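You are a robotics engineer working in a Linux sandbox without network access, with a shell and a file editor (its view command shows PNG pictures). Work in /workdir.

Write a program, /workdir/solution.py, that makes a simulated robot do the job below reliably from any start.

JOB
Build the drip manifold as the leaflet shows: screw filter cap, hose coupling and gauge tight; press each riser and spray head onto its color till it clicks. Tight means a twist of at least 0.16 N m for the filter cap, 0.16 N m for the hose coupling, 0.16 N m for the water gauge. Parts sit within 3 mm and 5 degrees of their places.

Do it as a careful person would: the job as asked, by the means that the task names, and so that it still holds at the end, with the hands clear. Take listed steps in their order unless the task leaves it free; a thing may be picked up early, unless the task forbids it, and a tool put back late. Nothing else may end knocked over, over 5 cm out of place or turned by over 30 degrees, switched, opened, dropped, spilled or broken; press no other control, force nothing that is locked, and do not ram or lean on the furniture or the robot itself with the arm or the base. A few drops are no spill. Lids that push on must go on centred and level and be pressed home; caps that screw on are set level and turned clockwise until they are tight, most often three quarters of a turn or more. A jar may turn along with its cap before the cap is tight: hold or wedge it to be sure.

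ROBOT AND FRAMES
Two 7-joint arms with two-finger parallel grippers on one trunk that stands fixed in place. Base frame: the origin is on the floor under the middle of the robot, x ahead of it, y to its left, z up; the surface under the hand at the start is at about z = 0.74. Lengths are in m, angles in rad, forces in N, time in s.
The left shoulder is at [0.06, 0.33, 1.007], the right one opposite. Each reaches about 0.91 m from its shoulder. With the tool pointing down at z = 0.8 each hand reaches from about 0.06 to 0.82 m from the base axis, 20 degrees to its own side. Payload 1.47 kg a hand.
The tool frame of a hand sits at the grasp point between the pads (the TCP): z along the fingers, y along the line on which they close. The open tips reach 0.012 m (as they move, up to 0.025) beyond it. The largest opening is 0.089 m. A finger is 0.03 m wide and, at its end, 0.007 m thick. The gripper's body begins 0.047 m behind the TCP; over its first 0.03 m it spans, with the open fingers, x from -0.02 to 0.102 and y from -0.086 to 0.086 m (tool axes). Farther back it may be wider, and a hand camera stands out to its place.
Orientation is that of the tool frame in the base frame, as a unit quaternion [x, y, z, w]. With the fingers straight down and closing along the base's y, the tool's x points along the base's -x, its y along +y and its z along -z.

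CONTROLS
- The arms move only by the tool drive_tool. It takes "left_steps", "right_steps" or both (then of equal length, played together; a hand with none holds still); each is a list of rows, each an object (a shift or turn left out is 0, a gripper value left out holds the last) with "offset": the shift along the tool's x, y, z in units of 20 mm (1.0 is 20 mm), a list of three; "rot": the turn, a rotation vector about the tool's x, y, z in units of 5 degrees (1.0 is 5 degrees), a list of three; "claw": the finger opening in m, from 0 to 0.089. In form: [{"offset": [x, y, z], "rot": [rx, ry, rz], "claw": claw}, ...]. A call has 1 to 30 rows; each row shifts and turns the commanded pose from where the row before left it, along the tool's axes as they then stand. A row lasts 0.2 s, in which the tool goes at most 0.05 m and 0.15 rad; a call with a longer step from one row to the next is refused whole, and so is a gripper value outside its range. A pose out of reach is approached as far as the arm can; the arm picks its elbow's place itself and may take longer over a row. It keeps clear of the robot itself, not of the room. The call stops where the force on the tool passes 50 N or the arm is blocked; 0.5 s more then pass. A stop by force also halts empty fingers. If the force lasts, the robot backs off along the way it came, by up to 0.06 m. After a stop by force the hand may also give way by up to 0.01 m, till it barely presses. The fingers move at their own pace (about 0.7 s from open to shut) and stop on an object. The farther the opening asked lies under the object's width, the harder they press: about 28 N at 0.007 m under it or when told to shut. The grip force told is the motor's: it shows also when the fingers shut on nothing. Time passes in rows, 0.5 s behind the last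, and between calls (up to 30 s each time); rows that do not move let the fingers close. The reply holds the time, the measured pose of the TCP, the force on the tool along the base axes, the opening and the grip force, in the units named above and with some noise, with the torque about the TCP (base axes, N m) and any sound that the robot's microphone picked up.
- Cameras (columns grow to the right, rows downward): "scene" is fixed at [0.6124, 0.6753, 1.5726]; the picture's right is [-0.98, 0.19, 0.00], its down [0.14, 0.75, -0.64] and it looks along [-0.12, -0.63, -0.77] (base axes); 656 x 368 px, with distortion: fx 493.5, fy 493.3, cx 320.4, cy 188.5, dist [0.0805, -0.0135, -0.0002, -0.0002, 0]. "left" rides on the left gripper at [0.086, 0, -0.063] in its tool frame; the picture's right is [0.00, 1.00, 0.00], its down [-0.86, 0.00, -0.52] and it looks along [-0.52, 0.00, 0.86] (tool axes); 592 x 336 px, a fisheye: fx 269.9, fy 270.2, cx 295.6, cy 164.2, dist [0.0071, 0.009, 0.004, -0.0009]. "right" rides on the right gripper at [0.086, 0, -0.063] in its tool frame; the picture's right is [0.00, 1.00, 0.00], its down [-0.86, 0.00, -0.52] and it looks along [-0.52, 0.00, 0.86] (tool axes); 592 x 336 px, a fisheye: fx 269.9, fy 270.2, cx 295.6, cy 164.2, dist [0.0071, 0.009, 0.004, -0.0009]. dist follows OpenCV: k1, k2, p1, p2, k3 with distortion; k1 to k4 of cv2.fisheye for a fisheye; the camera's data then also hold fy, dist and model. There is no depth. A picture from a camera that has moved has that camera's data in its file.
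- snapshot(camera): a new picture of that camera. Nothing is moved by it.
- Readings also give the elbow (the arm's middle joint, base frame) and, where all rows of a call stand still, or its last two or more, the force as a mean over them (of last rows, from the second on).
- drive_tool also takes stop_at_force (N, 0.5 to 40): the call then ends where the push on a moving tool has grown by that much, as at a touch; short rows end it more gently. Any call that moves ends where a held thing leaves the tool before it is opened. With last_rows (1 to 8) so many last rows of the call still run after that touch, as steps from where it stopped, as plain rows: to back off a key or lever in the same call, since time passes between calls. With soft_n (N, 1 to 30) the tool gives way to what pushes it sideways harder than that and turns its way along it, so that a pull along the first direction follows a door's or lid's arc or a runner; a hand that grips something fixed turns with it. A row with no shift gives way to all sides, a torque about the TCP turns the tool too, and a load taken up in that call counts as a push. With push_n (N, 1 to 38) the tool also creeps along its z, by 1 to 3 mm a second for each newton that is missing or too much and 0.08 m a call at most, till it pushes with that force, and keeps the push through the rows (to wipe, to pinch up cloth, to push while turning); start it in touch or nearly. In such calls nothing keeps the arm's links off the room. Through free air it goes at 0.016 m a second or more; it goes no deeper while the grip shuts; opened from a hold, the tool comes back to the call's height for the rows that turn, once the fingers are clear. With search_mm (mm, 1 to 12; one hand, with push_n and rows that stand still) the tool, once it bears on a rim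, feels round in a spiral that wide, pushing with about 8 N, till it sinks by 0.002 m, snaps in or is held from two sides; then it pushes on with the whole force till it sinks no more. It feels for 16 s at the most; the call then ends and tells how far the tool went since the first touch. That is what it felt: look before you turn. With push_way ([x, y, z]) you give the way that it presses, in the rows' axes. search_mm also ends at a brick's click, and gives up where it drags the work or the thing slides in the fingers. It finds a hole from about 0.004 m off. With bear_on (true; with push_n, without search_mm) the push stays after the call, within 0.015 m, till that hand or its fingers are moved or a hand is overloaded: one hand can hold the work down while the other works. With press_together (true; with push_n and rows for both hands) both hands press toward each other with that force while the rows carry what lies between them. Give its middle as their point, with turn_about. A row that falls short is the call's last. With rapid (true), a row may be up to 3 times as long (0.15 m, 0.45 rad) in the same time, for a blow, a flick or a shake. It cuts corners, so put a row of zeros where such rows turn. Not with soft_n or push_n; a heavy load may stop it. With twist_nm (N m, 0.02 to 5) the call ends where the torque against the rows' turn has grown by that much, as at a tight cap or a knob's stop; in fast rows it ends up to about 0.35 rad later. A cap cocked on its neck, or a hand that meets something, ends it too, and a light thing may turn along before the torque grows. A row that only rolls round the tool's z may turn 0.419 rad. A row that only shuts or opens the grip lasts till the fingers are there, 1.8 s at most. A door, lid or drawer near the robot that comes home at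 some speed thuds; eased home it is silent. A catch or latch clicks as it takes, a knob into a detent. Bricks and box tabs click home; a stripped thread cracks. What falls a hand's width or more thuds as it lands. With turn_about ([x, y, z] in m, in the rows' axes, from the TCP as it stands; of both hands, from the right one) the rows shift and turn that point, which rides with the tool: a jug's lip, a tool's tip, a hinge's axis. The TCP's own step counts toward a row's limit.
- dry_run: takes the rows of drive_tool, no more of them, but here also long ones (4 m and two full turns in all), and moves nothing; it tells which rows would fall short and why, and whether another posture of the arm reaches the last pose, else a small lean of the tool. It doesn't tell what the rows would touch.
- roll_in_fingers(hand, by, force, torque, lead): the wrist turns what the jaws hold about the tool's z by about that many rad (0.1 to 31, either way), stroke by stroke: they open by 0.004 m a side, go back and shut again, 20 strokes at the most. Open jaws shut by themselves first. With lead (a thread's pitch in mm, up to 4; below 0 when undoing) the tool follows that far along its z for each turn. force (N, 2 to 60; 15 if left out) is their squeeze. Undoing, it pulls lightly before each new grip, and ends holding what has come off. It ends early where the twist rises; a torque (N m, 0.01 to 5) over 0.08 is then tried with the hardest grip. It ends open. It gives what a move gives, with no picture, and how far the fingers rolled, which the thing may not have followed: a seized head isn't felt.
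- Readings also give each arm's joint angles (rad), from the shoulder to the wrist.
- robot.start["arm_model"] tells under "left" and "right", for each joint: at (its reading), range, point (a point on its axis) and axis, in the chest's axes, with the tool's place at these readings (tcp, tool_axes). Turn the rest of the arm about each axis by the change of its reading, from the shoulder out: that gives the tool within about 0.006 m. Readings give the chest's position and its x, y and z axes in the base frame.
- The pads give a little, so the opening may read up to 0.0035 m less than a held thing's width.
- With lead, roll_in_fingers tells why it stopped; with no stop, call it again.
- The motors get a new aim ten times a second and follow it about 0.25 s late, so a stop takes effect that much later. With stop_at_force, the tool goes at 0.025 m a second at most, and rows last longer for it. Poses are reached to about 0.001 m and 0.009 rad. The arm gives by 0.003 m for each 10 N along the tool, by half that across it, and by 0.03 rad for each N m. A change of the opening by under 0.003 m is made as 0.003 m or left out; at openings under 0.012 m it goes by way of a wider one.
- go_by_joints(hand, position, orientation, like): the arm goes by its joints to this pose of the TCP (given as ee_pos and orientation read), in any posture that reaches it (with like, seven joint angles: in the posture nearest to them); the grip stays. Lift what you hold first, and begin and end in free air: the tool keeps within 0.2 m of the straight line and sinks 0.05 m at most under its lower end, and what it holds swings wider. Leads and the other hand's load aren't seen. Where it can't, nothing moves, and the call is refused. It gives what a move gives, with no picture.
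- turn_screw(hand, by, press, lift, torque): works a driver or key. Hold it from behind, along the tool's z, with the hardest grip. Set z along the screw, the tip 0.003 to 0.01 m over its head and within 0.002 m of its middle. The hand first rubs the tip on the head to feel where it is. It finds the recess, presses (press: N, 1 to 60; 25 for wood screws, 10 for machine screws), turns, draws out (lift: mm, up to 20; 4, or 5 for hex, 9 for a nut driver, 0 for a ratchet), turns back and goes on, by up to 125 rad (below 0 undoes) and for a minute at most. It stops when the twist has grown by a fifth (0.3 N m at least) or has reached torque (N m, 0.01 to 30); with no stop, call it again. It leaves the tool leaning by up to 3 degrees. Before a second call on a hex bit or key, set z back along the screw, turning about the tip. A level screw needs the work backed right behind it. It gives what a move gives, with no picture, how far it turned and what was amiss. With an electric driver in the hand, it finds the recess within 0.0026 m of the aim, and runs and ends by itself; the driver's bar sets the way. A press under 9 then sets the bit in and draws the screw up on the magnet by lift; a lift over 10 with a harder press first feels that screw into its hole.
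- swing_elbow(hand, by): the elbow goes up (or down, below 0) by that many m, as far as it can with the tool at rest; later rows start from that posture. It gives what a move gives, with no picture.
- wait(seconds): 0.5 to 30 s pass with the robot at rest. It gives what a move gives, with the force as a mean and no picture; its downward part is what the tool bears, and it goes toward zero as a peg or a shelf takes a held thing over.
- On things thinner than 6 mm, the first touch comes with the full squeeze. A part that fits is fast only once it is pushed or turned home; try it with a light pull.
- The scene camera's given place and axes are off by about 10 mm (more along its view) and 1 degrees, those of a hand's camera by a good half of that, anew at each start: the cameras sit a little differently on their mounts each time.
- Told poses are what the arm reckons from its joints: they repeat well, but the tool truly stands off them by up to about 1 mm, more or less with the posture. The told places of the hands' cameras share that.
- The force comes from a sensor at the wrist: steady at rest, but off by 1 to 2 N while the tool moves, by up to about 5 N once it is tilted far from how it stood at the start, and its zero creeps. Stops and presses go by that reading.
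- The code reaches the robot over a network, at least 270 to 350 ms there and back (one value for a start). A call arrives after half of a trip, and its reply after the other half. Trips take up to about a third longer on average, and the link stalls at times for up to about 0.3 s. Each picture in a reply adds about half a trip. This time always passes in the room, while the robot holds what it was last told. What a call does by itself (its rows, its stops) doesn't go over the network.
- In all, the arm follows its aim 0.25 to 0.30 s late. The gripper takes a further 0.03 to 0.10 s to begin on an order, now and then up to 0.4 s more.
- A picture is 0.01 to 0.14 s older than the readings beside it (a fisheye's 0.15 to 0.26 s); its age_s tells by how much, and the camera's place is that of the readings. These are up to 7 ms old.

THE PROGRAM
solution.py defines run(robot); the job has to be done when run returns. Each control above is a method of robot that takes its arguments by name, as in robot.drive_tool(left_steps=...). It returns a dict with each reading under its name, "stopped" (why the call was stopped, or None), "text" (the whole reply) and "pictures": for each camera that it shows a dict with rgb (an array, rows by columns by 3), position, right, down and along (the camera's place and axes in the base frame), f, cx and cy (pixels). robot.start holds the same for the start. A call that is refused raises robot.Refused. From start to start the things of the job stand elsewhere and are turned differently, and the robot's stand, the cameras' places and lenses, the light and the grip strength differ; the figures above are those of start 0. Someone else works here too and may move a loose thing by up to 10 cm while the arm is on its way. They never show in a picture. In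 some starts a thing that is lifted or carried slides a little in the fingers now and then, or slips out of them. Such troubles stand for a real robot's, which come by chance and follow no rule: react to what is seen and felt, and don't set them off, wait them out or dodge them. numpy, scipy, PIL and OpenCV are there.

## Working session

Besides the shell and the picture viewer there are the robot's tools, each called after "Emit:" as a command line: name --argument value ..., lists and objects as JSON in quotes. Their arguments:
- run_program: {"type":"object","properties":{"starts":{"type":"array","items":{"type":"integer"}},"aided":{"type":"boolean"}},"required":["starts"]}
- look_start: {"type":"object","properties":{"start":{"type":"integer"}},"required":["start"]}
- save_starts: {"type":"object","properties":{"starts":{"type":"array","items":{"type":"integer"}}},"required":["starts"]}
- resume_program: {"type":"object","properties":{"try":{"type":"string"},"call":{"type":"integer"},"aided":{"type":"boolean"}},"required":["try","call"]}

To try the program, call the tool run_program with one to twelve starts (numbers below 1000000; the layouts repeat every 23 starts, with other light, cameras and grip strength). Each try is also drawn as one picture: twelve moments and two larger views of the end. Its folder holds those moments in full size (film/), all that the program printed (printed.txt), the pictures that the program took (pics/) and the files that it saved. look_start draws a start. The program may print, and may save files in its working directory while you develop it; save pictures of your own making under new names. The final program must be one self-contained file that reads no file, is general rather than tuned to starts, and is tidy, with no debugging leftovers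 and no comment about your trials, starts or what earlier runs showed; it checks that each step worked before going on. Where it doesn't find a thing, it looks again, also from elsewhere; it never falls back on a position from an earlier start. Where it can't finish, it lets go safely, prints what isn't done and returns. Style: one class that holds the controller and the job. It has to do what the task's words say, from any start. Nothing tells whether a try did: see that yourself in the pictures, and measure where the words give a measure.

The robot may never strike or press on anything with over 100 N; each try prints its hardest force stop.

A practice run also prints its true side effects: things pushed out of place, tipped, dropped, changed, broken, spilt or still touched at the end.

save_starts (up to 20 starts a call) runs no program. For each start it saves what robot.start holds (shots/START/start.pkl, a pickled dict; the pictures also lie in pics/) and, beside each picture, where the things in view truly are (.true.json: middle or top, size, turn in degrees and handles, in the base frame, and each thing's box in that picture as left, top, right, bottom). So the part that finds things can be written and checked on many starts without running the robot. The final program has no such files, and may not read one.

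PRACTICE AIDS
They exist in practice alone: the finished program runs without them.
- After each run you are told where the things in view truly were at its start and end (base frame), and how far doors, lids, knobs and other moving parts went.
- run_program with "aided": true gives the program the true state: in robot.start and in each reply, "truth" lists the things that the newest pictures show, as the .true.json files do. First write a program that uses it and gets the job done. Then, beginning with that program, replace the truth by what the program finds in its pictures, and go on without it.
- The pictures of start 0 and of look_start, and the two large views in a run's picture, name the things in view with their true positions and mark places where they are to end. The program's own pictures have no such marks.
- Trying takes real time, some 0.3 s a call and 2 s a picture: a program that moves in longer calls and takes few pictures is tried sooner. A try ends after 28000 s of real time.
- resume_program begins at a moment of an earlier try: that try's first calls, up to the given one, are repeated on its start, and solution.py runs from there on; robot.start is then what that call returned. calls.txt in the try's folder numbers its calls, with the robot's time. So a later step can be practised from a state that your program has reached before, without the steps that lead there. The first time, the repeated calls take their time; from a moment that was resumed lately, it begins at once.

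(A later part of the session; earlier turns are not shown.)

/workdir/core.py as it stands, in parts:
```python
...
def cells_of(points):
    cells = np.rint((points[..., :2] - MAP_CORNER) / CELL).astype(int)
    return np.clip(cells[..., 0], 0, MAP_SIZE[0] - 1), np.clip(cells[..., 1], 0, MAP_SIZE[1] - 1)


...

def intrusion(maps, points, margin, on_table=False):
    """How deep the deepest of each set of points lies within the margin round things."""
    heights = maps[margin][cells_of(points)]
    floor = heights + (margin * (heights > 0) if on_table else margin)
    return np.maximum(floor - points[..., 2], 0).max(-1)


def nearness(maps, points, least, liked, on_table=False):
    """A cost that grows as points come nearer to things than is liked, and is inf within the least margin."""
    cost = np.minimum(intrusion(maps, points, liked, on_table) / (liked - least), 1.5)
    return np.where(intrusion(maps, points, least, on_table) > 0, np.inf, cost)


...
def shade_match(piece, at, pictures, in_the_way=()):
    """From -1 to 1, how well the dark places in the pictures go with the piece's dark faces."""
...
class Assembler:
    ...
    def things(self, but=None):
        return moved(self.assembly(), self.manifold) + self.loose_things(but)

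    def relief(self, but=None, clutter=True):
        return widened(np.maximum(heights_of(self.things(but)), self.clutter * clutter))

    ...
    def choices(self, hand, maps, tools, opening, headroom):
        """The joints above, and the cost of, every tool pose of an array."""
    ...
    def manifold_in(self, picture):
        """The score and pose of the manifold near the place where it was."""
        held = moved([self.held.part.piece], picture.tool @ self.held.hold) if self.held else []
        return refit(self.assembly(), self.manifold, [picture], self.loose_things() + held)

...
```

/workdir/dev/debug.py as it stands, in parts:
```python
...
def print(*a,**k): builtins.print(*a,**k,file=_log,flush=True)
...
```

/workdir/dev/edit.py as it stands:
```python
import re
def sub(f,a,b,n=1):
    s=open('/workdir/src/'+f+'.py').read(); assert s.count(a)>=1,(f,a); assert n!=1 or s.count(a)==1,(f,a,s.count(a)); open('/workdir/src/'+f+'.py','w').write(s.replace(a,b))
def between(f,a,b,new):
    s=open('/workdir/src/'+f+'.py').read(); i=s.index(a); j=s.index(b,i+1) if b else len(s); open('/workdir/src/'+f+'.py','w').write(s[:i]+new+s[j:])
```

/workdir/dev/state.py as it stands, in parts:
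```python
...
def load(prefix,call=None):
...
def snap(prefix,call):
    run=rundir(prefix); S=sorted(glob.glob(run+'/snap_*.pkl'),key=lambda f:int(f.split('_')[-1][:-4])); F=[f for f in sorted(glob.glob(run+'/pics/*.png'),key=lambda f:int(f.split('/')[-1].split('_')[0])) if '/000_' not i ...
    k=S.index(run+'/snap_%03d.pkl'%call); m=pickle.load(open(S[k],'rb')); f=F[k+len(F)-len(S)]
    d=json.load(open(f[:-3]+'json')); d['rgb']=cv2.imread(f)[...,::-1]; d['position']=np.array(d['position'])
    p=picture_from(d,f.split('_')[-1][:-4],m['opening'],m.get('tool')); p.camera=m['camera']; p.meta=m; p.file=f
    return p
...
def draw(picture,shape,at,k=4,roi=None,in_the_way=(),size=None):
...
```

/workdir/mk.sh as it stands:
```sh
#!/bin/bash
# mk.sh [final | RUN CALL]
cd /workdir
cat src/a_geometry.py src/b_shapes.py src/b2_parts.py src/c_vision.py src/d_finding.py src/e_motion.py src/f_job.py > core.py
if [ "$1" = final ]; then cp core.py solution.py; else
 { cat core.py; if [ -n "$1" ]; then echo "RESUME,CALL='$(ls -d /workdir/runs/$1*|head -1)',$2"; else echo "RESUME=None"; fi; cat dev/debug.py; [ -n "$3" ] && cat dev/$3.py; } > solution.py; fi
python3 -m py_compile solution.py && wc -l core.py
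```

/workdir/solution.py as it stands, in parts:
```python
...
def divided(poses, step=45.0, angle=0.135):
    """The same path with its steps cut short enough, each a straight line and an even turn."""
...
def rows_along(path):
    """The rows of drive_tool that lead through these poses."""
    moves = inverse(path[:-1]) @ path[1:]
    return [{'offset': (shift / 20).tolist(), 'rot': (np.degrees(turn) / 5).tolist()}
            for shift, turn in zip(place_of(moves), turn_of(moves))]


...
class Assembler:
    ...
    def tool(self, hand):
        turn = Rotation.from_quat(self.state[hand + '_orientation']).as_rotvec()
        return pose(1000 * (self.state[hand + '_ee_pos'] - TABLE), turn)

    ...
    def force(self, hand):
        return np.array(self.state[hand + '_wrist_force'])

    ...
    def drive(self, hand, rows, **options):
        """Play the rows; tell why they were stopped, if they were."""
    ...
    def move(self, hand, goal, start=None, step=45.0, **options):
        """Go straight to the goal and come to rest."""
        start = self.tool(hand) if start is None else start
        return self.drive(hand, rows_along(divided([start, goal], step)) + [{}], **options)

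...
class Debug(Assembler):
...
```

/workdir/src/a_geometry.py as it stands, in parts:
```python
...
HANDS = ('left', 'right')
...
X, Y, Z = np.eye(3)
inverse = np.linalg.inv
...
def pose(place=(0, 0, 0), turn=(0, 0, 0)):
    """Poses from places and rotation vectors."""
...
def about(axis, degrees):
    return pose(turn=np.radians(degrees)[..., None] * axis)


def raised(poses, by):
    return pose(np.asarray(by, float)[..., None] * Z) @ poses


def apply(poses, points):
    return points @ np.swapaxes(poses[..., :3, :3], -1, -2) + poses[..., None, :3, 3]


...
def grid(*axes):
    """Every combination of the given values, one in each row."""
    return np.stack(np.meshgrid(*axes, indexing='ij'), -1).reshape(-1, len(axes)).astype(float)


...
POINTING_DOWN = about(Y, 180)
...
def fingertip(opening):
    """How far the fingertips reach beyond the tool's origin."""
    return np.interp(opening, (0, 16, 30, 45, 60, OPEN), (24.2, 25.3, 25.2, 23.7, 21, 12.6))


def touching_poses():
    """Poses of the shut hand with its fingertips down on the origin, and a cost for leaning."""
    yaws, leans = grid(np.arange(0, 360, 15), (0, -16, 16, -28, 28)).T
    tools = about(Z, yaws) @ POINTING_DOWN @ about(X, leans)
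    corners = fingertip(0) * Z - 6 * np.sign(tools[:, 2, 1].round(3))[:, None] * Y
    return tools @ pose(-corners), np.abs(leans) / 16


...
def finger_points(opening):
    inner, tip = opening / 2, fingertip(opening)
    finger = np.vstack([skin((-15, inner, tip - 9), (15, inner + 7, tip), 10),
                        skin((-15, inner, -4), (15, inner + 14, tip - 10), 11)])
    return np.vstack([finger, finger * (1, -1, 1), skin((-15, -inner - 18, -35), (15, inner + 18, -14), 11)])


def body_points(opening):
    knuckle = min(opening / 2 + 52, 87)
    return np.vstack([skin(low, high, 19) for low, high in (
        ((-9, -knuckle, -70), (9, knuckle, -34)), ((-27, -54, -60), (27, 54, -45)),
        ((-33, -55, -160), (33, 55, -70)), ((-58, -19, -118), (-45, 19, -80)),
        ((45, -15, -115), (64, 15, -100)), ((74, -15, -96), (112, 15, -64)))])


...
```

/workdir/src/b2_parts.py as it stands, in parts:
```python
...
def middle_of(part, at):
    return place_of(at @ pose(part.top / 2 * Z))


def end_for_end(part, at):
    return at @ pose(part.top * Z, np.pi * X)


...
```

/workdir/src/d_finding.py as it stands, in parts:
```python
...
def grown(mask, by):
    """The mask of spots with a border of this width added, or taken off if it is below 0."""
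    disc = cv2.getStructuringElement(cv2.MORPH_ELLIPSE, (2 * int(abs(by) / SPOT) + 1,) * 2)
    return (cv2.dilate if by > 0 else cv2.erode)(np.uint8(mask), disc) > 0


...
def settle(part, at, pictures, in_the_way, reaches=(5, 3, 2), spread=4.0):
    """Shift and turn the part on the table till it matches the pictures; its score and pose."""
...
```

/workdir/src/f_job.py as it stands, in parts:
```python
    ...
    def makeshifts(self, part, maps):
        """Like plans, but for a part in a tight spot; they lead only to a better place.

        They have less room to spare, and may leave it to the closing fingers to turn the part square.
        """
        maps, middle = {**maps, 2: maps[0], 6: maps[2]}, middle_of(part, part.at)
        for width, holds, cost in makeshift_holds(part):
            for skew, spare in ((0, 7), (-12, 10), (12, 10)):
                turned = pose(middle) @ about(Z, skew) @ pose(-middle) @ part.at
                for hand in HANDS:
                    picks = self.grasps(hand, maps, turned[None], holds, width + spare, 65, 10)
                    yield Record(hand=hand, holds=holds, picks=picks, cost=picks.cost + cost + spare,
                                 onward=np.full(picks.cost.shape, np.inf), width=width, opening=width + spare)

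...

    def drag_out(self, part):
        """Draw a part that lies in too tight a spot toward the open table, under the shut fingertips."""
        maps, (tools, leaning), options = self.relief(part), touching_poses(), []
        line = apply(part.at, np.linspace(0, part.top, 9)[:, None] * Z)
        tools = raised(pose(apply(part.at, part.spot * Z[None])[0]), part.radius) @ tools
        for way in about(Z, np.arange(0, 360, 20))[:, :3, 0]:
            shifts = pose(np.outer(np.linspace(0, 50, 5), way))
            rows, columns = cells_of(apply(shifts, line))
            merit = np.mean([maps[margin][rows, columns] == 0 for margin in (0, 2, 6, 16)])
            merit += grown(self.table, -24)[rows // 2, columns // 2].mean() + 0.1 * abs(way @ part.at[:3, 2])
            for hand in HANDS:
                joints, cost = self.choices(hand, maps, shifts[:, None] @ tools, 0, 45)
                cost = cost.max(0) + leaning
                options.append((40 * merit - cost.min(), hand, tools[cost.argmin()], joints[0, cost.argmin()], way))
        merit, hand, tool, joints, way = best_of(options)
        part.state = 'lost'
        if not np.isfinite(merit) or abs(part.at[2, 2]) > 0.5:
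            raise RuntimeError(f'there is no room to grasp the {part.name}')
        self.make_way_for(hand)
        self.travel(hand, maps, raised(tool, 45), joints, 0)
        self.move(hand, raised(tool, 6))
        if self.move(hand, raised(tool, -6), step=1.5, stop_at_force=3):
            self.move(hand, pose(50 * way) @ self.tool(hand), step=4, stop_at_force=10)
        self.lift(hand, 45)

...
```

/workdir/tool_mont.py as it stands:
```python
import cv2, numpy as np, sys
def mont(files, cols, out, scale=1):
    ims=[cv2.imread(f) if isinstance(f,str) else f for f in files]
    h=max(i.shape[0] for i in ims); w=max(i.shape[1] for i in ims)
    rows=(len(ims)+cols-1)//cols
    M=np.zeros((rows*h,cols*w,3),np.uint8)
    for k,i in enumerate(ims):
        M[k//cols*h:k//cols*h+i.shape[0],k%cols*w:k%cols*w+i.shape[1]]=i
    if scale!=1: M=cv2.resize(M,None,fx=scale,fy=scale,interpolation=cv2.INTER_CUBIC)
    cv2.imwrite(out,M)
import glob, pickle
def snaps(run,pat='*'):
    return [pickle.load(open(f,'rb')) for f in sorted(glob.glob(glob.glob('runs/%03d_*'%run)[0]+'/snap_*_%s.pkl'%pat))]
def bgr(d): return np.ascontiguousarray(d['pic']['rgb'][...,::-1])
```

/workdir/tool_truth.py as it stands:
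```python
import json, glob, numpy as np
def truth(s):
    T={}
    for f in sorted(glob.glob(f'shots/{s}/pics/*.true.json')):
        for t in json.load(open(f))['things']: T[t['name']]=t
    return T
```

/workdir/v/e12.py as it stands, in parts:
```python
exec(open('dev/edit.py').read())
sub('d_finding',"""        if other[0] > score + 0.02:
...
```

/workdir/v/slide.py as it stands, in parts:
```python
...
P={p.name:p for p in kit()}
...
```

```bash
cd /workdir && cat > v/drag2.py <<'E'
exec(open('dev/state.py').read())
for run,s,name in (('042_start64',181,'yellow riser'),('042_start65',164,'yellow riser')):
    A=load(run,s); part=A.P[name]; I=inverse(A.manifold); maps=A.relief(part)
    for mname,mp in (('normal',maps),('tight',{**maps,2:maps[0],6:maps[2]})):
      for along,rad in ((20,8.8),(45,6.25),(65,6.25)):
        g=grid(np.arange(0,360,15),(0,-16,16,-28,28,-40,40),(0,-20,20,-35,35))
        T=about(Z,g[:,0])@POINTING_DOWN@about(X,g[:,1])@about(Y,g[:,2])
        tips=apply(T,grid((-15,15),(-7,7),(fingertip(0),))); low=tips[np.arange(len(T)),tips[...,2].argmin(1)]
        c=apply(T,np.array([[0,0,fingertip(0)]]))[:,0]; c[:,2]=low[:,2]
        T=raised(pose(apply(part.at,along*Z[None])[0]),rad)@pose(-c)@T
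        f=nearness(mp,apply(T,finger_points(0)),2,6,True); b=nearness(mp,apply(T,body_points(0)),6,16)
        j,cost=A.choices('right',mp,T,0,45); ok=np.isfinite(cost)
        print(run,mname,along,'fingers',np.isfinite(f).sum(),'body',np.isfinite(b).sum(),'all',ok.sum(),'no Y lean',(ok&(g[:,2]==0)).sum(),g[ok][:3].tolist())
E
./py v/drag2.py
```

```text
042_start64 normal 20 fingers 394 body 97 all 46 no Y lean 7 [[0.0, -40.0, 0.0], [15.0, 16.0, 0.0], [15.0, -40.0, -20.0]]
042_start64 normal 45 fingers 606 body 77 all 46 no Y lean 22 [[0.0, 0.0, 0.0], [0.0, 16.0, 0.0], [60.0, 0.0, 0.0]]
042_start64 normal 65 fingers 486 body 87 all 30 no Y lean 17 [[0.0, 0.0, 0.0], [0.0, -16.0, 0.0], [0.0, -28.0, 0.0]]
042_start64 tight 20 fingers 504 body 148 all 89 no Y lean 18 [[0.0, 0.0, 0.0], [0.0, 0.0, -20.0], [0.0, 0.0, -35.0]]
042_start64 tight 45 fingers 684 body 117 all 81 no Y lean 29 [[0.0, 0.0, 0.0], [0.0, 16.0, 0.0], [0.0, -40.0, 0.0]]
042_start64 tight 65 fingers 566 body 140 all 52 no Y lean 25 [[0.0, 0.0, 0.0], [0.0, -16.0, 0.0], [0.0, -28.0, 0.0]]
042_start65 normal 20 fingers 222 body 223 all 33 no Y lean 4 [[0.0, 16.0, 20.0], [0.0, -28.0, 20.0], [15.0, 0.0, 20.0]]
042_start65 normal 45 fingers 158 body 168 all 42 no Y lean 0 [[0.0, 0.0, 20.0], [0.0, -16.0, 20.0], [15.0, 0.0, 20.0]]
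042_start65 normal 65 fingers 266 body 157 all 95 no Y lean 4 [[0.0, 16.0, -35.0], [0.0, 28.0, -20.0], [0.0, 28.0, -35.0]]
042_start65 tight 20 fingers 322 body 280 all 76 no Y lean 21 [[0.0, 0.0, 0.0], [0.0, -16.0, 0.0], [0.0, -16.0, 20.0]]
042_start65 tight 45 fingers 244 body 239 all 74 no Y lean 3 [[0.0, 0.0, 20.0], [0.0, -16.0, 20.0], [0.0, 16.0, 20.0]]
042_start65 tight 65 fingers 398 body 227 all 142 no Y lean 23 [[0.0, 16.0, -35.0], [0.0, 28.0, -20.0], [0.0, 28.0, -35.0]]
```

```bash
cd /workdir && cat > v/e13.py <<'E'
exec(open('dev/edit.py').read())
sub('a_geometry',"def intrusion(maps,",'''def tightened(maps):
    """The maps with less room to spare."""
    return {**maps, 2: maps[0], 6: maps[2]}


def intrusion(maps,''')
sub('f_job',"maps, middle = {**maps, 2: maps[0], 6: maps[2]}, middle_of(part, part.at)","maps, middle = tightened(maps), middle_of(part, part.at)")
between('f_job',"    def drag_out(self","        merit, hand, tool, joints, way = best_of",'''    def drag_out(self, part):
        """Draw a part that lies in too tight a spot toward the open table, under the shut fingertips."""
        maps, (touching, leaning), options = self.relief(part), touching_poses(), []
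        alongs = np.linspace(0.15, 0.85, 5) * part.top
        line = apply(part.at, np.outer(alongs, Z))
        ridge = line + np.outer([part.piece.profile[np.abs(part.piece.profile[:, 0] - along) < 16, 1].max()
                                 for along in alongs], Z)
        tools, leaning = (pose(ridge)[:, None] @ touching).reshape(-1, 4, 4), np.tile(leaning, 5)
        for way in about(Z, np.arange(0, 360, 20))[:, :3, 0]:
            shifts = pose(np.outer((0, 12, 24, 36), way))
            rows, columns = cells_of(apply(shifts, line))
            merit = np.mean([maps[margin][rows, columns] == 0 for margin in (0, 2, 6, 16)])
            merit += grown(self.table, -24)[rows // 2, columns // 2].mean() + 0.1 * abs(way @ part.at[:3, 2])
            for hand in HANDS:
                joints, cost = self.choices(hand, tightened(maps), shifts[:, None] @ tools, 0, 45)
                cost = cost.max(0) + leaning
                options.append((40 * merit - cost.min(), hand, tools[cost.argmin()], joints[0, cost.argmin()], way))
''')
sub('f_job',"pose(50 * way)","pose(36 * way)")
E
./py v/e13.py && ./mk.sh && ./py v/drag.py
```

```text
Traceback (most recent call last):
  File "/workdir/v/e13.py", line 2, in <module>
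    sub('a_geometry',"def intrusion(maps,",'''def tightened(maps):
    ~~~^^^^^^^^^^^^^^^^^^^^^^^^^^^^^^^^^^^^^^^^^^^^^^^^^^^^^^^^^^^
  File "<string>", line 3, in sub
AssertionError: ('a_geometry', 'def intrusion(maps,')
```

```bash
cd /workdir && sed -i "s/^sub('a_geometry',\"def intrusion/sub('b_shapes',\"def intrusion/" v/e13.py && ./py v/e13.py && ./mk.sh && ./py v/drag.py
```

```text
1848 core.pyTraceback (most recent call last):
  File "/workdir/v/drag.py", line 8, in <module>
    try: A.pick(part); print('  way',I[:3,:3]@place_of(M[-1]-M[-2]),'%.0fs'%(time.time()-t))
         ~~~~~~^^^^^^
  File "<string>", line 1500, in pick
  File "<string>", line 1444, in drag_out
    return umr_maximum(a, axis, None, out, keepdims, initial, where)
ValueError: zero-size array to reduction operation maximum which has no identity
```

```bash
cd /workdir && cat > v/e14.py <<'E'
exec(open('dev/edit.py').read())
between('f_job',"        alongs = np.linspace(0.15","        for way in about(Z, np.arange(0, 360, 20))",'''        line = apply(part.at, np.outer(np.linspace(0.2, 0.8, 4) * part.top, Z))
        tools, leaning = (pose(line + part.radius * Z)[:, None] @ touching).reshape(-1, 4, 4), np.tile(leaning, 4)
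''')
E
./py v/e14.py && ./mk.sh && ./py v/drag.py
```

```text
1845 core.py
042_start64 right tip [198.81  19.85  84.78] [ 0.  0. -1.] x [-1.   -0.01 -0.  ]
  way [  0.21 -36.     0.  ] 5s
042_start65 right tip [196.76 -30.75  84.54] [ 0.45  0.13 -0.88] x [-0.29  0.96 -0.  ]
  way [ 13.25 -33.47   0.  ] 4s
042_start76 left tip [-208.93   56.97   86.58] [ 0.27  0.07 -0.96] x [-0.26  0.97 -0.  ]
  way [-31.16 -18.04   0.  ] 6s
```

```bash
cd /workdir && cat > dev/only.py <<'E'

_fit=Debug.fit
Debug.fit=lambda s,part: _fit(s,part) if part.name==ONLY else True
E
./mk.sh 042_start65 164 only && echo "ONLY='yellow riser'" >> solution.py
```

```text
1845 core.py
```

Emit:
resume_program --try "042_start65" --call 164 --aided true

```text
start 65: the program ran to its end; ended at 1221 s after 365 calls; force stops 0; side effects: none; picture: runs/043_start65/film.png
truly, at the start (base frame, m): drip manifold middle [0.661, -0.112, 0.78], turned -92.0 degrees; filter screen middle [0.605, 0.132, 0.763], turned -26.0 degrees; filter cap middle [0.616, 0.276, 0.754], turned 28.0 degrees; hose coupling middle [0.494, 0.059, 0.753], turned 99.0 degrees; water gauge middle [0.51, 0.277, 0.759], turned 87.0 degrees; red riser middle [0.551, -0.16, 0.748], turned -147.0 degrees; red spray head middle [0.578, 0.08, 0.748], turned 40.0 degrees; yellow riser middle [0.683, -0.349, 0.787], turned -84.0 degrees; yellow spray head middle [0.657, 0.142, 0.748], turned 0.0 degrees; green riser middle [0.522, -0.367, 0.795], turned -84.0 degrees; green spray head middle [0.592, -0.43, 0.748], turned 48.0 degrees; blue riser middle [0.63, -0.355, 0.802], turned -84.0 degrees; blue spray head middle [0.49, -0.177, 0.748], turned -126.0 degrees; riser block middle [0.603, -0.358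, 0.749], turned -84.0 degrees; gauge block middle [0.555, 0.02, 0.748], turned -90.0 degrees
truly, at the end (base frame, m): drip manifold middle [0.661, -0.112, 0.78], turned -92.0 degrees; filter screen middle [0.605, 0.132, 0.763], turned -26.0 degrees; filter cap middle [0.616, 0.276, 0.754], turned 28.0 degrees; hose coupling middle [0.494, 0.059, 0.753], turned 99.0 degrees; water gauge middle [0.51, 0.277, 0.759], turned 87.0 degrees; red riser middle [0.66, -0.152, 0.823], turned 150.0 degrees; red spray head middle [0.578, 0.08, 0.748], turned 40.0 degrees; yellow riser middle [0.637, -0.307, 0.748], turned 61.0 degrees; yellow spray head middle [0.657, 0.142, 0.748], turned 0.0 degrees; green riser middle [0.521, -0.371, 0.795], turned -83.0 degrees; green spray head middle [0.592, -0.43, 0.748], turned 48.0 degrees; blue riser middle [0.628, -0.358, 0.803], turned -83.0 degrees; blue spray head middle [0.49, -0.177, 0.748], turned -126.0 degrees; end cap middle [0.52, 0.45, 0.747], turned -90.0 degrees; thumb nut middle [0.54, 0.363, 0.747], turned -90.0 degrees; shaft bridge middle [0.525, 0.645, 0.745], turned -90.0 degrees
Not done: filter screen, filter cap, hose coupling, water gauge, yellow riser, green riser, blue riser, red spray head, yellow spray head, green spray head, blue spray head.
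END t 1220.4 cpu 185 rss 133
```

```bash
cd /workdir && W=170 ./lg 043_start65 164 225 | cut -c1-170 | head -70
```

```text
== yellow riser loose call 164 t 316.6 cpu 0
166 r 16 t 325.1 [626.3 -307.8 84.3] F [0.6 0.3 -0.1] w 0.0 q [0.28 0.49 -0.1 1.86 -0.6 0.85 0.34] 
167 r 2 t 326.4 [625.9 -307.9 46.2] F [0.3 0.2 -0.2] w 0.0
168 r 10 {'saf': 3} t 329.1 [625.7 -307.8 37.2] F [0.5 0.3 0.2] w 0.0 q [0.29 0.59 -0.12 1.86 -0.63 0.76 0.41] ["stopped in row 9 (right hand): the force on the tool chan
169 r 11 {'saf': 10} t 332.2 [592.2 -319.9 37.6] F [0.6 0.2 0.] w 0.0 q [0.29 0.49 -0.14 2.02 -0.68 0.71 0.45] 
170 r 4 t 333.8 [591.8 -320.5 82.2] F [0.6 -0.1 -0.1] w 0.0
== yellow riser lost call 170 t 333.8 cpu 4
172 r 8 t 336.7 [686.9 -318.1 232.] F [0.6 -0.4 0.] w 0.0
173 TRUE man [661. -112.] -92.0 TRUE part [651. -315. 8.] 72.0 93
 search yellow riser 0.76 (array([651.44, -315.1 , 8.43]), array([-1. , 0.04, -0.07]))
== yellow riser loose call 173 t 336.7 cpu 5
175 r 16 t 345.9 [625.8 -313.9 82.8] F [0.5 0. -0.1] w 0.0 q [0.23 0.5 -0.22 1.8 0.14 0.86 1.24] 
176 r 2 t 347.2 [627.5 -314.4 46.7] F [0.5 -0.3 -0.5] w 0.0
177 r 10 {'saf': 3} t 349.9 [627.5 -313.2 37.8] F [0.5 -0.2 -0.3] w 0.0 q [0.21 0.58 -0.2 1.83 0.17 0.74 1.23] ["stopped in row 9 (right hand): the force on the tool chan
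178 r 10 {'saf': 10} t 352.8 [591.3 -314.3 37.9] F [0.6 -0.1 -0.5] w 0.0 q [0.23 0.48 -0.21 1.99 0.16 0.68 1.23] 
179 r 4 t 354.4 [591.5 -314.1 82.5] F [0.3 -0.1 -0.5] w 0.0
== yellow riser lost call 179 t 354.4 cpu 9
181 r 28 t 361.4 [695.8 -322.5 229.5] F [1.1 -0.4 -1.] w 0.0 q [-0.25 0.75 0.39 0.98 -0.1 1.53 -2.03] 
182 TRUE man [661. -112.] -92.0 TRUE part [650. -315. 8.] 72.0 93
 search yellow riser 0.79 (array([651. , -314.95, 8.43]), array([-1. , 0.06, -0.07]))
== yellow riser loose call 182 t 361.4 cpu 9
184 r 18 t 371.1 [624.8 -307.9 85.3] F [0.4 0.3 0.] w 0.0 q [0.34 0.49 -0.17 1.87 -0.57 0.83 0.33] 
185 r 2 t 372.4 [625.3 -307.8 45.1] F [0.2 0.2 0.1] w 0.0
186 r 9 {'saf': 3} t 375.2 [625.9 -307.5 37.1] F [0.4 0.1 0.3] w 0.0 q [0.34 0.59 -0.18 1.87 -0.59 0.74 0.39] ["stopped in row 9 (right hand): the force on the tool chang
187 r 10 {'saf': 10} t 378.1 [591.9 -319.9 36.9] F [0.5 0.1 0.2] w 0.0 q [0.35 0.5 -0.2 2.02 -0.64 0.69 0.43] 
188 r 4 t 379.9 [591.9 -319.8 82.] F [0.6 0.3 -0.3] w 0.0
== yellow riser lost call 188 t 379.9 cpu 13
190 r 9 t 383.0 [686.7 -318.4 230.2] F [0.5 0. -0.2] w 0.0 q [0.03 0.41 -0.03 1.55 0.07 1.02 -0.29] 
191 TRUE man [661. -112.] -92.0 TRUE part [650. -315. 8.] 71.0 93
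 search yellow riser 0.73 (array([650.32, -314.43, 8.43]), array([-1. , 0.06, -0.07]))
== yellow riser loose call 191 t 383.0 cpu 14
193 r 8 t 391.0 [623.4 -307.3 84.3] F [0.8 0.2 -0.7] w 0.0
194 r 2 t 392.3 [625.2 -307.8 45.5] F [0.4 0. 0.] w 0.0
195 r 9 {'saf': 3} t 394.9 [624.2 -306.8 37.] F [0.4 0.4 0.1] w 0.0 q [0.36 0.59 -0.2 1.87 -0.58 0.74 0.38] ["stopped in row 9 (right hand): the force on the tool changed
196 r 10 {'saf': 10} t 397.8 [590.9 -319. 36.7] F [0.6 0.2 -0.1] w 0.0 q [0.37 0.5 -0.22 2.02 -0.63 0.68 0.42] 
197 r 4 t 399.5 [590.7 -319. 82.1] F [0.5 0.5 -0.3] w 0.0
== yellow riser lost call 197 t 399.5 cpu 18
199 r 21 t 405.1 [693.1 -321.7 229.8] F [0.8 0. -0.7] w 0.0 q [-0.2 0.71 0.27 1.04 -0.02 1.49 -2.08] 
200 TRUE man [661. -112.] -92.0 TRUE part [650. -315. 8.] 71.0 93
 search yellow riser 0.79 (array([650.54, -314.79, 8.43]), array([-1. , 0.06, -0.07]))
== yellow riser loose call 200 t 405.1 cpu 18
202 r 18 t 414.6 [623.8 -307.1 85.1] F [0.3 0.5 0.] w 0.0 q [0.44 0.5 -0.28 1.87 -0.5 0.82 0.29] 
203 r 2 t 416.0 [625.5 -307.9 45.6] F [0.6 0.4 0.] w 0.0
204 r 9 {'saf': 3} t 418.5 [624.3 -306.6 37.1] F [0.3 0.3 0.2] w 0.0 q [0.43 0.6 -0.28 1.88 -0.51 0.72 0.34] ["stopped in row 8 (right hand): the force on the tool change
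205 r 10 {'saf': 10} t 421.4 [590. -319.3 36.5] F [0.6 0.4 0.1] w 0.0 q [0.45 0.51 -0.31 2.04 -0.57 0.66 0.38] 
206 r 4 t 423.1 [590.6 -319. 81.5] F [0.4 0.2 0.] w 0.0
== yellow riser lost call 206 t 423.1 cpu 22
208 r 9 t 426.2 [685.9 -320. 231.5] F [0.8 0.2 0.] w 0.0 q [0.07 0.42 -0.1 1.52 0.15 1.06 -0.61] 
209 TRUE man [661. -112.] -92.0 TRUE part [649. -314. 8.] 71.0 93
 search yellow riser 0.74 (array([650.13, -314.48, 8.43]), array([-1. , 0.07, -0.07]))
== yellow riser loose call 209 t 426.2 cpu 23
211 r 7 t 433.6 [624.6 -306.7 84.3] F [0.7 0.2 0.] w 0.0
212 r 2 t 434.9 [624.4 -307.7 44.9] F [0.5 0.4 0.1] w 0.0
213 r 9 {'saf': 3} t 437.4 [624.2 -307.3 37.2] F [0.3 0.7 0.3] w 0.0 q [0.49 0.61 -0.35 1.88 -0.46 0.71 0.3] ["stopped in row 8 (right hand): the force on the tool change
214 r 10 {'saf': 10} t 440.3 [590. -319.3 36.9] F [0.5 0.4 -0.4] w 0.0 q [0.52 0.52 -0.38 2.04 -0.52 0.65 0.35] 
215 r 4 t 442.0 [590.1 -319.7 81.9] F [0.5 0.4 -0.2] w 0.0
== yellow riser lost call 215 t 442.0 cpu 26
217 r 23 t 448.0 [694.7 -320.4 230.5] F [0.5 0.1 -0.5] w 0.0 q [-0.12 0.77 0.18 0.91 -0. 1.59 -2.34] 
218 TRUE man [661. -112.] -92.0 TRUE part [649. -314. 8.] 71.0 93
 search yellow riser 0.80 (array([649.67, -315.02, 8.43]), array([-1. , 0.07, -0.07]))
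== yellow riser loose call 218 t 448.0 cpu 27
220 r 20 t 457.8 [623.3 -307.2 84.] F [0.3 0.5 -0.1] w 0.0 q [0.59 0.53 -0.46 1.89 -0.38 0.78 0.21] 
221 r 2 t 459.1 [623.8 -307.9 46.1] F [0.6 0.4 -0.3] w 0.0
222 r 10 {'saf': 3} t 461.7 [624.5 -307.5 37.3] F [0.5 0.3 0.] w 0.0 q [0.58 0.63 -0.45 1.89 -0.38 0.68 0.25] ["stopped in row 9 (right hand): the force on the tool chang
223 r 10 {'saf': 10} t 464.6 [590.1 -320. 37.1] F [0.7 0.5 -0.4] w 0.0 q [0.62 0.54 -0.48 2.05 -0.43 0.62 0.29] 
224 r 4 t 466.4 [590. -319.6 81.7] F [0.5 0.3 -0.3] w 0.0
== yellow riser lost call 224 t 466.4 cpu 30
```

```bash
cd /workdir && cat > v/e15.py <<'E'
exec(open('dev/edit.py').read())
sub('f_job',"""            self.move(hand, pose(36 * way) @ self.tool(hand), step=4, stop_at_force=10)
""","""            bias, path = self.force(hand)[2], divided([self.tool(hand), pose(36 * way) @ self.tool(hand)], 3)
            self.drive(hand, [{}] * 3 + rows_along(path), push_n=4 + max(bias, 0), push_way=(-tool[2, :3]).tolist())
""")
E
./py v/e15.py && ./mk.sh 042_start65 164 only && cat >> solution.py <<'E'
ONLY='yellow riser'
_do=Debug.drag_out; _N=[0]
def _dd(s,p):
    _N[0]+=1
    if _N[0]>5: raise KeyError('enough')
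    return _do(s,p)
Debug.drag_out=_dd
E
```

```text
1846 core.py
```

Emit:
resume_program --try "042_start65" --call 164 --aided true

```text
start 65: the program ran to its end; ended at 543 s after 106 calls; force stops 1, the hardest at 50 N; side effects: none; picture: runs/044_start65/film.png
truly, at the start (base frame, m): drip manifold middle [0.661, -0.112, 0.78], turned -92.0 degrees; filter screen middle [0.605, 0.132, 0.763], turned -26.0 degrees; filter cap middle [0.616, 0.276, 0.754], turned 28.0 degrees; hose coupling middle [0.494, 0.059, 0.753], turned 99.0 degrees; water gauge middle [0.51, 0.277, 0.759], turned 87.0 degrees; red riser middle [0.551, -0.16, 0.748], turned -147.0 degrees; red spray head middle [0.578, 0.08, 0.748], turned 40.0 degrees; yellow riser middle [0.683, -0.349, 0.787], turned -84.0 degrees; yellow spray head middle [0.657, 0.142, 0.748], turned 0.0 degrees; green riser middle [0.522, -0.367, 0.795], turned -84.0 degrees; green spray head middle [0.592, -0.43, 0.748], turned 48.0 degrees; blue riser middle [0.63, -0.355, 0.802], turned -84.0 degrees; blue spray head middle [0.49, -0.177, 0.748], turned -126.0 degrees; riser block middle [0.603, -0.358, 0.749], turned -84.0 degrees; gauge block middle [0.555, 0.02, 0.748], turned -90.0 degrees
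truly, at the end (base frame, m): drip manifold middle [0.661, -0.112, 0.78], turned -92.0 degrees; filter screen middle [0.605, 0.132, 0.763], turned -26.0 degrees; filter cap middle [0.616, 0.276, 0.754], turned 28.0 degrees; hose coupling middle [0.494, 0.059, 0.753], turned 99.0 degrees; water gauge middle [0.51, 0.277, 0.759], turned 87.0 degrees; red riser middle [0.66, -0.152, 0.823], turned 150.0 degrees; red spray head middle [0.578, 0.08, 0.748], turned 40.0 degrees; yellow riser middle [0.659, -0.189, 0.831], turned -46.0 degrees; yellow spray head middle [0.657, 0.142, 0.748], turned 0.0 degrees; green riser middle [0.522, -0.371, 0.795], turned -84.0 degrees; green spray head middle [0.592, -0.43, 0.748], turned 48.0 degrees; blue riser middle [0.628, -0.359, 0.802], turned -83.0 degrees; blue spray head middle [0.49, -0.177, 0.748], turned -126.0 degrees; end cap middle [0.52, 0.45, 0.747], turned -90.0 degrees; thumb nut middle [0.54, 0.363, 0.747], turned -90.0 degrees; shaft bridge middle [0.525, 0.645, 0.745], turned -90.0 degrees
Not done: filter screen, filter cap, hose coupling, water gauge, green riser, blue riser, red spray head, yellow spray head, green spray head, blue spray head.
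END t 542.8 cpu 24 rss 132
```

```bash
cd /workdir && W=150 ./lg 044_start65 164 240 | cut -c1-150 | grep -v "refit\|^[0-9]* r [0-9]* t" | head -50
```

```text
== yellow riser loose call 164 t 316.6 cpu 0
168 r 9 {'saf': 3} t 328.3 [625.9 -307.9 36.9] F [0.3 0.2 -0.1] w 0.0 q [0.29 0.59 -0.12 1.86 -0.64 0.76 0.41] ["stopped in row 8 (right hand): the fo
169 r 16 {'push_n': 4} t 332.4 [591.9 -320.2 30.5] F [0.5 0.4 -0.2] w 0.0 q [0.3 0.51 -0.15 2.01 -0.68 0.69 0.46] 
== yellow riser lost call 170 t 334.1 cpu 4
173 TRUE man [661. -112.] -92.0 TRUE part [648. -312. 8.] -80.0 93
 search yellow riser 0.74 (array([648.62, -311.68, 8.43]), array([-1. , 0.04, -0.07]))
== yellow riser loose call 173 t 337.4 cpu 4
177 r 10 {'saf': 3} t 349.1 [623.2 -304.4 37.1] F [0.4 -0.1 0.1] w 0.0 q [0.32 0.58 -0.14 1.87 -0.61 0.76 0.4] ["stopped in row 9 (right hand): the fo
178 r 15 {'push_n': np.float64(4.1)} t 353.0 [588.4 -316.8 33.8] F [0.6 0.3 -0.1] w 0.0 q [0.33 0.5 -0.17 2.03 -0.67 0.69 0.45] 
== yellow riser lost call 179 t 354.6 cpu 8
182 TRUE man [661. -112.] -92.0 TRUE part [643. -316. 8.] 71.0 93
 search yellow riser 0.79 (array([644.21, -316.26, 8.43]), array([-1. , 0.07, -0.07]))
== yellow riser loose call 182 t 360.7 cpu 9
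186 r 9 {'saf': 3} t 373.7 [618.7 -308.1 37.1] F [0.4 -0.1 0.] w 0.0 q [0.4 0.57 -0.25 1.91 -0.56 0.71 0.37] ["stopped in row 9 (right hand): the forc
187 r 15 {'push_n': np.float64(4.0)} t 377.5 [584.6 -320.7 33.8] F [0.6 0.5 -0.1] w 0.0 q [0.42 0.49 -0.28 2.06 -0.62 0.65 0.42] 
== yellow riser lost call 188 t 379.2 cpu 12
191 TRUE man [661. -112.] -92.0 TRUE part [637. -307. 8.] -84.0 93
 search yellow riser 0.72 (array([637.1 , -307.04, 8.43]), array([-1. , -0.02, -0.07]))
== yellow riser loose call 191 t 382.6 cpu 13
195 r 9 {'saf': 3} t 394.4 [613. -306.3 38.2] F [0.6 0.3 -0.3] w 0.0 q [0.29 0.53 -0.19 1.94 -0.29 0.67 0.1] ["stopped in row 8 (right hand): the forc
196 r 15 {'push_n': 4} t 398.3 [576.8 -307.7 33.8] F [0.8 0. -0.4] w 0.0 q [0.32 0.45 -0.2 2.09 -0.33 0.6 0.15] 
== yellow riser lost call 197 t 399.9 cpu 16
200 TRUE man [661. -112.] -92.0 TRUE part [632. -306. 8.] -83.0 93
 search yellow riser 0.75 (array([632.5 , -305.61, 8.43]), array([-1. , -0.07, -0.07]))
== yellow riser loose call 200 t 404.9 cpu 17
204 r 9 {'saf': 3} t 419.4 [603.8 -302.9 37.1] F [0.7 0.8 -0.1] w 0.0 q [0.32 0.45 -0.22 2.15 -0.87 0.38 0.13] ["stopped in row 9 (right hand): the fo
205 r 16 {'push_n': 4} t 423.7 [570.3 -315.5 33.5] F [0.8 0.6 0.4] w 0.0 q [0.34 0.38 -0.27 2.27 -0.97 0.33 0.22] ['stopped in row 16 (right hand): th
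== yellow riser lost call 206 t 425.4 cpu 21
209 TRUE man [661. -112.] -92.0 TRUE part [624. -312. 8.] -74.0 93
 search yellow riser 0.76 (array([624.05, -311.88, 8.43]), array([-1. , -0.02, -0.07]))
== yellow riser loose call 209 t 428.9 cpu 22
 pick right width 12.5 10 slant -90 direct False clutter True z [0.07 -0.01 -1.] [0.39 0.34 -0.35 2.06 0.15 0.7 0.14]
213 TRUE man [661. -112.] -92.0 TRUE part [624. -312. 8.] -74.0 93
 confirm 0.77 [624.69 -312.25 8.43] moved [0.64 -0.37 0.] axis [-1. -0.02 -0.07] 1.0
214 r 6 {'saf': 5} t 437.8 [585.9 -305. 51.5] F [0.6 0.3 -0.3] w 22.8
215 TRUE man [661. -112.] -92.0 TRUE part [624. -312. 8.] -74.0 93
 confirm 0.68 [625.02 -312.29 8.43] moved [0.33 -0.03 0.] axis [-1. -0.01 -0.07] 1.0
216 r 4 {'saf': 5} t 440.4 [585.7 -304.7 27.2] F [0.4 0.2 -0.4] w 22.8
218 TRUE man [661. -112.] -92.0 TRUE part [624. -311. 8.] 64.0 93
== yellow riser held call 219 t 443.7 cpu 23
 place [524. 152. 8.43] [-0.86 -0.5 -0.07] z [-0.03 0.18 -0.98]
223 r 8 {'saf': 3} t 455.2 [492. 128.4 27.8] F [0.7 0. -0.5] w 12.7 q 0.176 ["stopped in row 6 (right hand): the force on the tool changed by as much 
== yellow riser loose call 225 t 458.3 cpu 23
 pick left width 12.5 11 slant 90 direct True clutter True z [0.06 0.03 -1.] [0.42 0.22 -0.01 2.2 -0.09 0.68 -2.14]
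229 l 15 t 469.0 [510.1 143.8 92.3] F [-0.3 -0.5 -0.3] w 0.0 q [0.43 0.23 -0.02 2.19 -0.08 0.69 -2.15] 
230 l 1 t 470.3 [510.1 144. 92.4] F [-0.1 -0.4 -0.3] w 22.8
231 TRUE man [661. -112.] -92.0 TRUE part [524. 150. 8.] 116.0 93
 confirm 0.79 [524.09 148.65 8.43] moved [0.09 -3.35 -0.] axis [-0.86 -0.5 -0.07] 1.0
232 l 6 {'saf': 5} t 473.8 [509.6 140.6 51.6] F [-0.2 -0.4 0.] w 22.8
233 TRUE man [661. -112.] -92.0 TRUE part [524. 150. 8.] 116.0 93
```

```bash
cd /workdir && ./mk.sh 042_start76 528 only && cat >> solution.py <<'E'
ONLY='red spray head'
_do=Debug.drag_out; _N=[0]
def _dd(s,p):
    _N[0]+=1
    if _N[0]>5: raise KeyError('enough')
    return _do(s,p)
Debug.drag_out=_dd
E
```

```text
1846 core.py
```

Emit:
resume_program --try "042_start76" --call 528 --aided true

```text
start 76: the program ran to its end; ended at 1363 s after 289 calls; force stops 0; side effects: none; picture: runs/045_start76/film.png
truly, at the start (base frame, m): drip manifold middle [0.632, -0.085, 0.78], turned -90.0 degrees; filter screen middle [0.533, 0.187, 0.763], turned 167.0 degrees; filter cap middle [0.436, -0.076, 0.754], turned -110.0 degrees; hose coupling middle [0.469, 0.145, 0.753], turned -40.0 degrees; water gauge middle [0.496, 0.262, 0.759], turned -163.0 degrees; red riser middle [0.542, -0.311, 0.748], turned -86.0 degrees; red spray head middle [0.67, 0.155, 0.748], turned -35.0 degrees; yellow riser middle [0.619, -0.367, 0.787], turned -84.0 degrees; yellow spray head middle [0.503, -0.11, 0.748], turned 75.0 degrees; green riser middle [0.458, -0.382, 0.795], turned -84.0 degrees; green spray head middle [0.682, -0.349, 0.748], turned -121.0 degrees; blue riser middle [0.566, -0.372, 0.802], turned -84.0 degrees; blue spray head middle [0.789,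 -0.332, 0.748], turned 67.0 degrees; gauge block middle [0.505, 0.02, 0.748], turned -90.0 degrees; thumb nut middle [0.49, 0.363, 0.747], turned -90.0 degrees; riser block middle [0.539, -0.374, 0.749], turned -84.0 degrees
truly, at the end (base frame, m): drip manifold middle [0.631, -0.085, 0.78], turned -90.0 degrees; filter screen middle [0.533, 0.187, 0.763], turned 167.0 degrees; filter cap middle [0.436, -0.076, 0.754], turned -110.0 degrees; hose coupling middle [0.469, 0.145, 0.753], turned -40.0 degrees; water gauge middle [0.496, 0.262, 0.759], turned -163.0 degrees; red riser middle [0.631, -0.125, 0.823], turned -131.0 degrees; red spray head middle [0.691, -0.169, 0.748], turned -95.0 degrees; yellow riser middle [0.631, -0.162, 0.831], turned 107.0 degrees; yellow spray head middle [0.503, -0.11, 0.748], turned 75.0 degrees; green riser middle [0.631, -0.199, 0.838], turned -60.0 degrees; green spray head middle [0.715, -0.371, 0.748], turned 145.0 degrees; blue riser middle [0.631, -0.236, 0.846], turned -126.0 degrees; blue spray head middle [0.789, -0.332, 0.748], turned 67.0 degrees; manifold leaflet middle [0.799, -0.085, 0.873], turned -90.0 degrees; riser block middle [0.539, -0.374, 0.749], turned -84.0 degrees; gauge block middle [0.505, 0.02, 0.748], turned -90.0 degrees
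Traceback (most recent call last):
END t 1362.2 cpu 38 rss 132
```

```bash
cd /workdir && W=150 ./lg 045_start76 528 830 | cut -c1-140 | grep "==\|Setback\|TRUE\|pick\|place\|hold" | sed 's/TRUE man [^T]*//' | head -70
```

```text
== red spray head loose call 528 t 912.6 cpu 1
== red spray head lost call 534 t 931.1 cpu 7
537 TRUE part [688. 134. 11.] 6.0 180
== red spray head loose call 537 t 937.2 cpu 7
 pick left width 16.6 7 slant -135 direct False clutter True z [0.46 -0.53 -0.71] [0.39 0.54 -0.18 1.89 1.54 0.49 -1.94]
541 TRUE part [688. 134. 11.] 6.0 180
543 TRUE part [688. 134. 11.] 6.0 180
Setback: the fingers missed the red spray head.
== red spray head loose call 547 t 960.2 cpu 13
 pick left width 16.6 7 slant -135 direct False clutter True z [0.37 -0.6 -0.71] [0.35 0.57 -0.21 1.83 1.41 0.66 -1.97]
550 TRUE part [688. 134. 11.] 6.0 180
552 TRUE part [688. 134. 11.] 6.0 180
== red spray head loose call 553 t 977.6 cpu 20
 pick left width 16.6 11 slant -10 direct True clutter True z [0.13 -0.12 -0.98] [0.59 0.7 -0.4 1.54 0.45 0.83 2.42]
558 TRUE part [688. 134. 11.] 6.0 180
560 TRUE part [688. 134. 11.] 6.0 180
563 TRUE part [688. 135. 11.] 6.0 180
== red spray head held call 564 t 996.7 cpu 20
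567 TRUE part [632. -124. 152.] -30.0 180
 hold [0.71 0.45 0.54 0.31] [0. 0.51 0.] 0.0 true-old [-0.07 0.33 -0.25] tilt 0 180
569 TRUE part [631. -125. 133.] -30.0 180
 hold [0.67 0.49 0.51 0.39] [0. -0.01 0.] 0.0 true-old [-0.17 -0.36 -0.65] tilt 0 180
575 TRUE part [631. -125. 127.] -30.0 179
== red spray head set call 577 t 1019.0 cpu 21
581 TRUE part [631. -125. 127.] -30.0 180
Setback: the red spray head has not clicked.
== red spray head set call 598 t 1047.3 cpu 21
602 TRUE part [631. -125. 127.] -30.0 180
Setback: the red spray head has not clicked.
== red spray head set call 620 t 1076.9 cpu 21
624 TRUE part [631. -125. 127.] -30.0 180
Setback: the red spray head has not clicked.
== red spray head set call 642 t 1106.4 cpu 22
646 TRUE part [631. -125. 127.] -30.0 180
Setback: the red spray head has not clicked.
== red spray head set call 664 t 1136.2 cpu 22
668 TRUE part [632. -125. 127.] -30.0 180
Setback: the red spray head has not clicked.
== red spray head set call 686 t 1165.8 cpu 22
690 TRUE part [632. -125. 127.] -30.0 180
Setback: the red spray head has not clicked.
== red spray head set call 708 t 1195.3 cpu 22
712 TRUE part [632. -125. 127.] -30.0 180
Setback: the red spray head has not clicked.
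== red spray head set call 730 t 1224.8 cpu 23
734 TRUE part [632. -125. 127.] -31.0 180
Setback: the red spray head has not clicked.
== red spray head set call 752 t 1255.9 cpu 23
756 TRUE part [632. -125. 127.] -31.0 180
Setback: the red spray head has not clicked.
== red spray head set call 774 t 1285.4 cpu 23
778 TRUE part [632. -126. 127.] -31.0 180
Setback: the red spray head has not clicked.
== red spray head set call 796 t 1315.0 cpu 23
800 TRUE part [691. -169. 8.] -95.0 94
Setback: the red spray head is not on its port.
== red spray head lost call 800 t 1318.4 cpu 24
805 TRUE part [691. -169. 8.] -95.0 94
== red spray head loose call 805 t 1330.2 cpu 24
Setback: there is no room to grasp the red spray head.
== red spray head lost call 805 t 1330.2 cpu 27
808 TRUE part [691. -169. 8.] -95.0 94
== red spray head loose call 808 t 1338.5 cpu 27
Setback: there is no room to grasp the red spray head.
== red spray head lost call 808 t 1338.5 cpu 30
811 TRUE part [691. -169. 8.] -95.0 94
== red spray head loose call 811 t 1346.5 cpu 31
Setback: there is no room to grasp the red spray head.
== red spray head lost call 811 t 1346.5 cpu 33
814 TRUE part [691. -169. 8.] -95.0 94
```

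```bash
cd /workdir && W=150 ./lg 045_start76 541 553 | cut -c1-150 | sed 's/TRUE man [^T]*//'; cat > v/updown2.py <<'E'
import re
exec(open('dev/state.py').read())
A=load('045_start76',537); part=A.P['red spray head']; P=[snap('045_start76',c) for c in (537,541,543,550,552,558,560)]
for p in P:
    o=A.things(part); out=[]
    for r in part.rests[1:]:
        s,at=settle(part,pose((688,134,0))@r,[p],o); out+=[s,shade_match(part.shading,at,[p],o)]
    print(np.array(out))
cv2.imwrite('v/lean.png',np.hstack([draw(p,[part.piece],part.at,size=160) for p in P]))
res=[]
for f in sorted(glob.glob('runs/039*/log.txt')+glob.glob('runs/04[1-5]*/log.txt')):
    name=None; run=f.split('/')[1]
    for l in open(f):
        if l.startswith('=='): name=l[3:].split(' call')[0].rsplit(' ',1); st=int(l.split(' call ')[1].split()[0])
        m=re.match(r'(\d+) snapshot \w+ .*TRUE part \[([^\]]*)\] (\S+) (\d+)',l)
        if m and name and 'head' in name[0] and name[1]=='set' and float(m[2].split()[2])>100:
            try: A=load(run,st); p=snap(run,int(m[1]))
            except Exception: continue
            part=A.P[name[0]]; name=None; A.manifold_in; mm=A.manifold_in(p)[1]; part.at=mm@inverse(A.manifold)@part.at; A.manifold=mm; o=A.things(part)
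            s,at=settle(part,part.at,[p],o,(4,2,2),2.0)
            res.append((int(m[4]),shade_match(part.shading,end_for_end(part,at),[p],o)-shade_match(part.shading,at,[p],o)))
res=np.array(res); print(len(res)); print('upright',np.sort(res[res[:,0]<90,1])[-12:],np.median(res[res[:,0]<90,1])); print('down',np.sort(res[res[:,0]>90,1]))
E
./py v/updown2.py
```

```text
541 TRUE part [688. 134. 11.] 6.0 180
 confirm 0.66 [687.07 134.01 10.4] moved [-1.2 -0.09 -0.] axis [0. -0. -1.] 1.0
542 l 25 {'saf': 5} t 954.2 [684.8 136.1 77.7] F [0.4 0.2 -0.7] w 24.1 q [-0.07 1.41 0.67 0.42 0.05 1.71 -1.96] 
543 TRUE part [688. 134. 11.] 6.0 180
 confirm 0.65 [688.06 134.69 10.4] moved [0.99 0.68 -0.] axis [0. -0. -1.] 1.0
544 l 15 {'saf': 5} t 955.8 [685.1 136.2 78.5] F [0.6 0.2 -0.6] w 24.1 q [-0.08 1.41 0.67 0.42 0.05 1.71 -1.96] 
545 l 1 t 957.1 [685.1 136.2 78.4] F [0.6 0.1 -0.6] w 0.0
546 l 1 t 958.4 [685.1 136.2 78.4] F [0.5 0.2 -0.7] w 24.1
547 l 4 t 960.2 [683.2 136.4 127.8] F [0.6 0.3 -0.7] w 24.1
Setback: the fingers missed the red spray head.
== red spray head loose call 547 t 960.2 cpu 13
 pick left width 16.6 7 slant -135 direct False clutter True z [0.37 -0.6 -0.71] [0.35 0.57 -0.21 1.83 1.41 0.66 -1.97]
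549 l 21 t 972.2 [683.1 145.3 96.3] F [0.6 -0.5 -0.8] w 24.1 q [-0.53 0.74 0.83 1.92 0.54 0.23 -1.51] 
550 TRUE part [688. 134. 11.] 6.0 180
 confirm 0.66 [687.04 134.14 10.4] moved [-1.01 -0.55 -0.] axis [0. -0. -1.] 1.0
551 l 6 {'saf': 5} t 975.5 [680.6 144.8 55.] F [0.7 -0.4 -0.4] w 24.1
552 TRUE part [688. 134. 11.] 6.0 180
 confirm 0.66 [687.25 134.27 10.4] moved [0.21 0.13 -0.] axis [0. 0. 1.] -1.0
553 l 3 t 977.6 [680.8 145. 95.1] F [0.5 -0.4 -1.] w 24.1
[0.56 0.   0.58 0.46]
[0.66 0.   0.49 0.23]
[0.65 0.   0.52 0.4 ]
[0.66 0.   0.48 0.24]
[0.66 0.   0.45 0.12]
[ 0.68 -0.05  0.71  0.67]
[ 0.63 -0.15  0.71  0.7 ]
94
upright [-0.29 -0.29 -0.29 -0.27 -0.27 -0.26 -0.25 -0.24 -0.21 -0.09 -0.04 -0.02] -0.4608671618110961
down [0.61 0.61 0.62 0.63 0.63 0.63 0.63 0.64 0.65 0.65 0.66 0.69 0.7  0.75]
```

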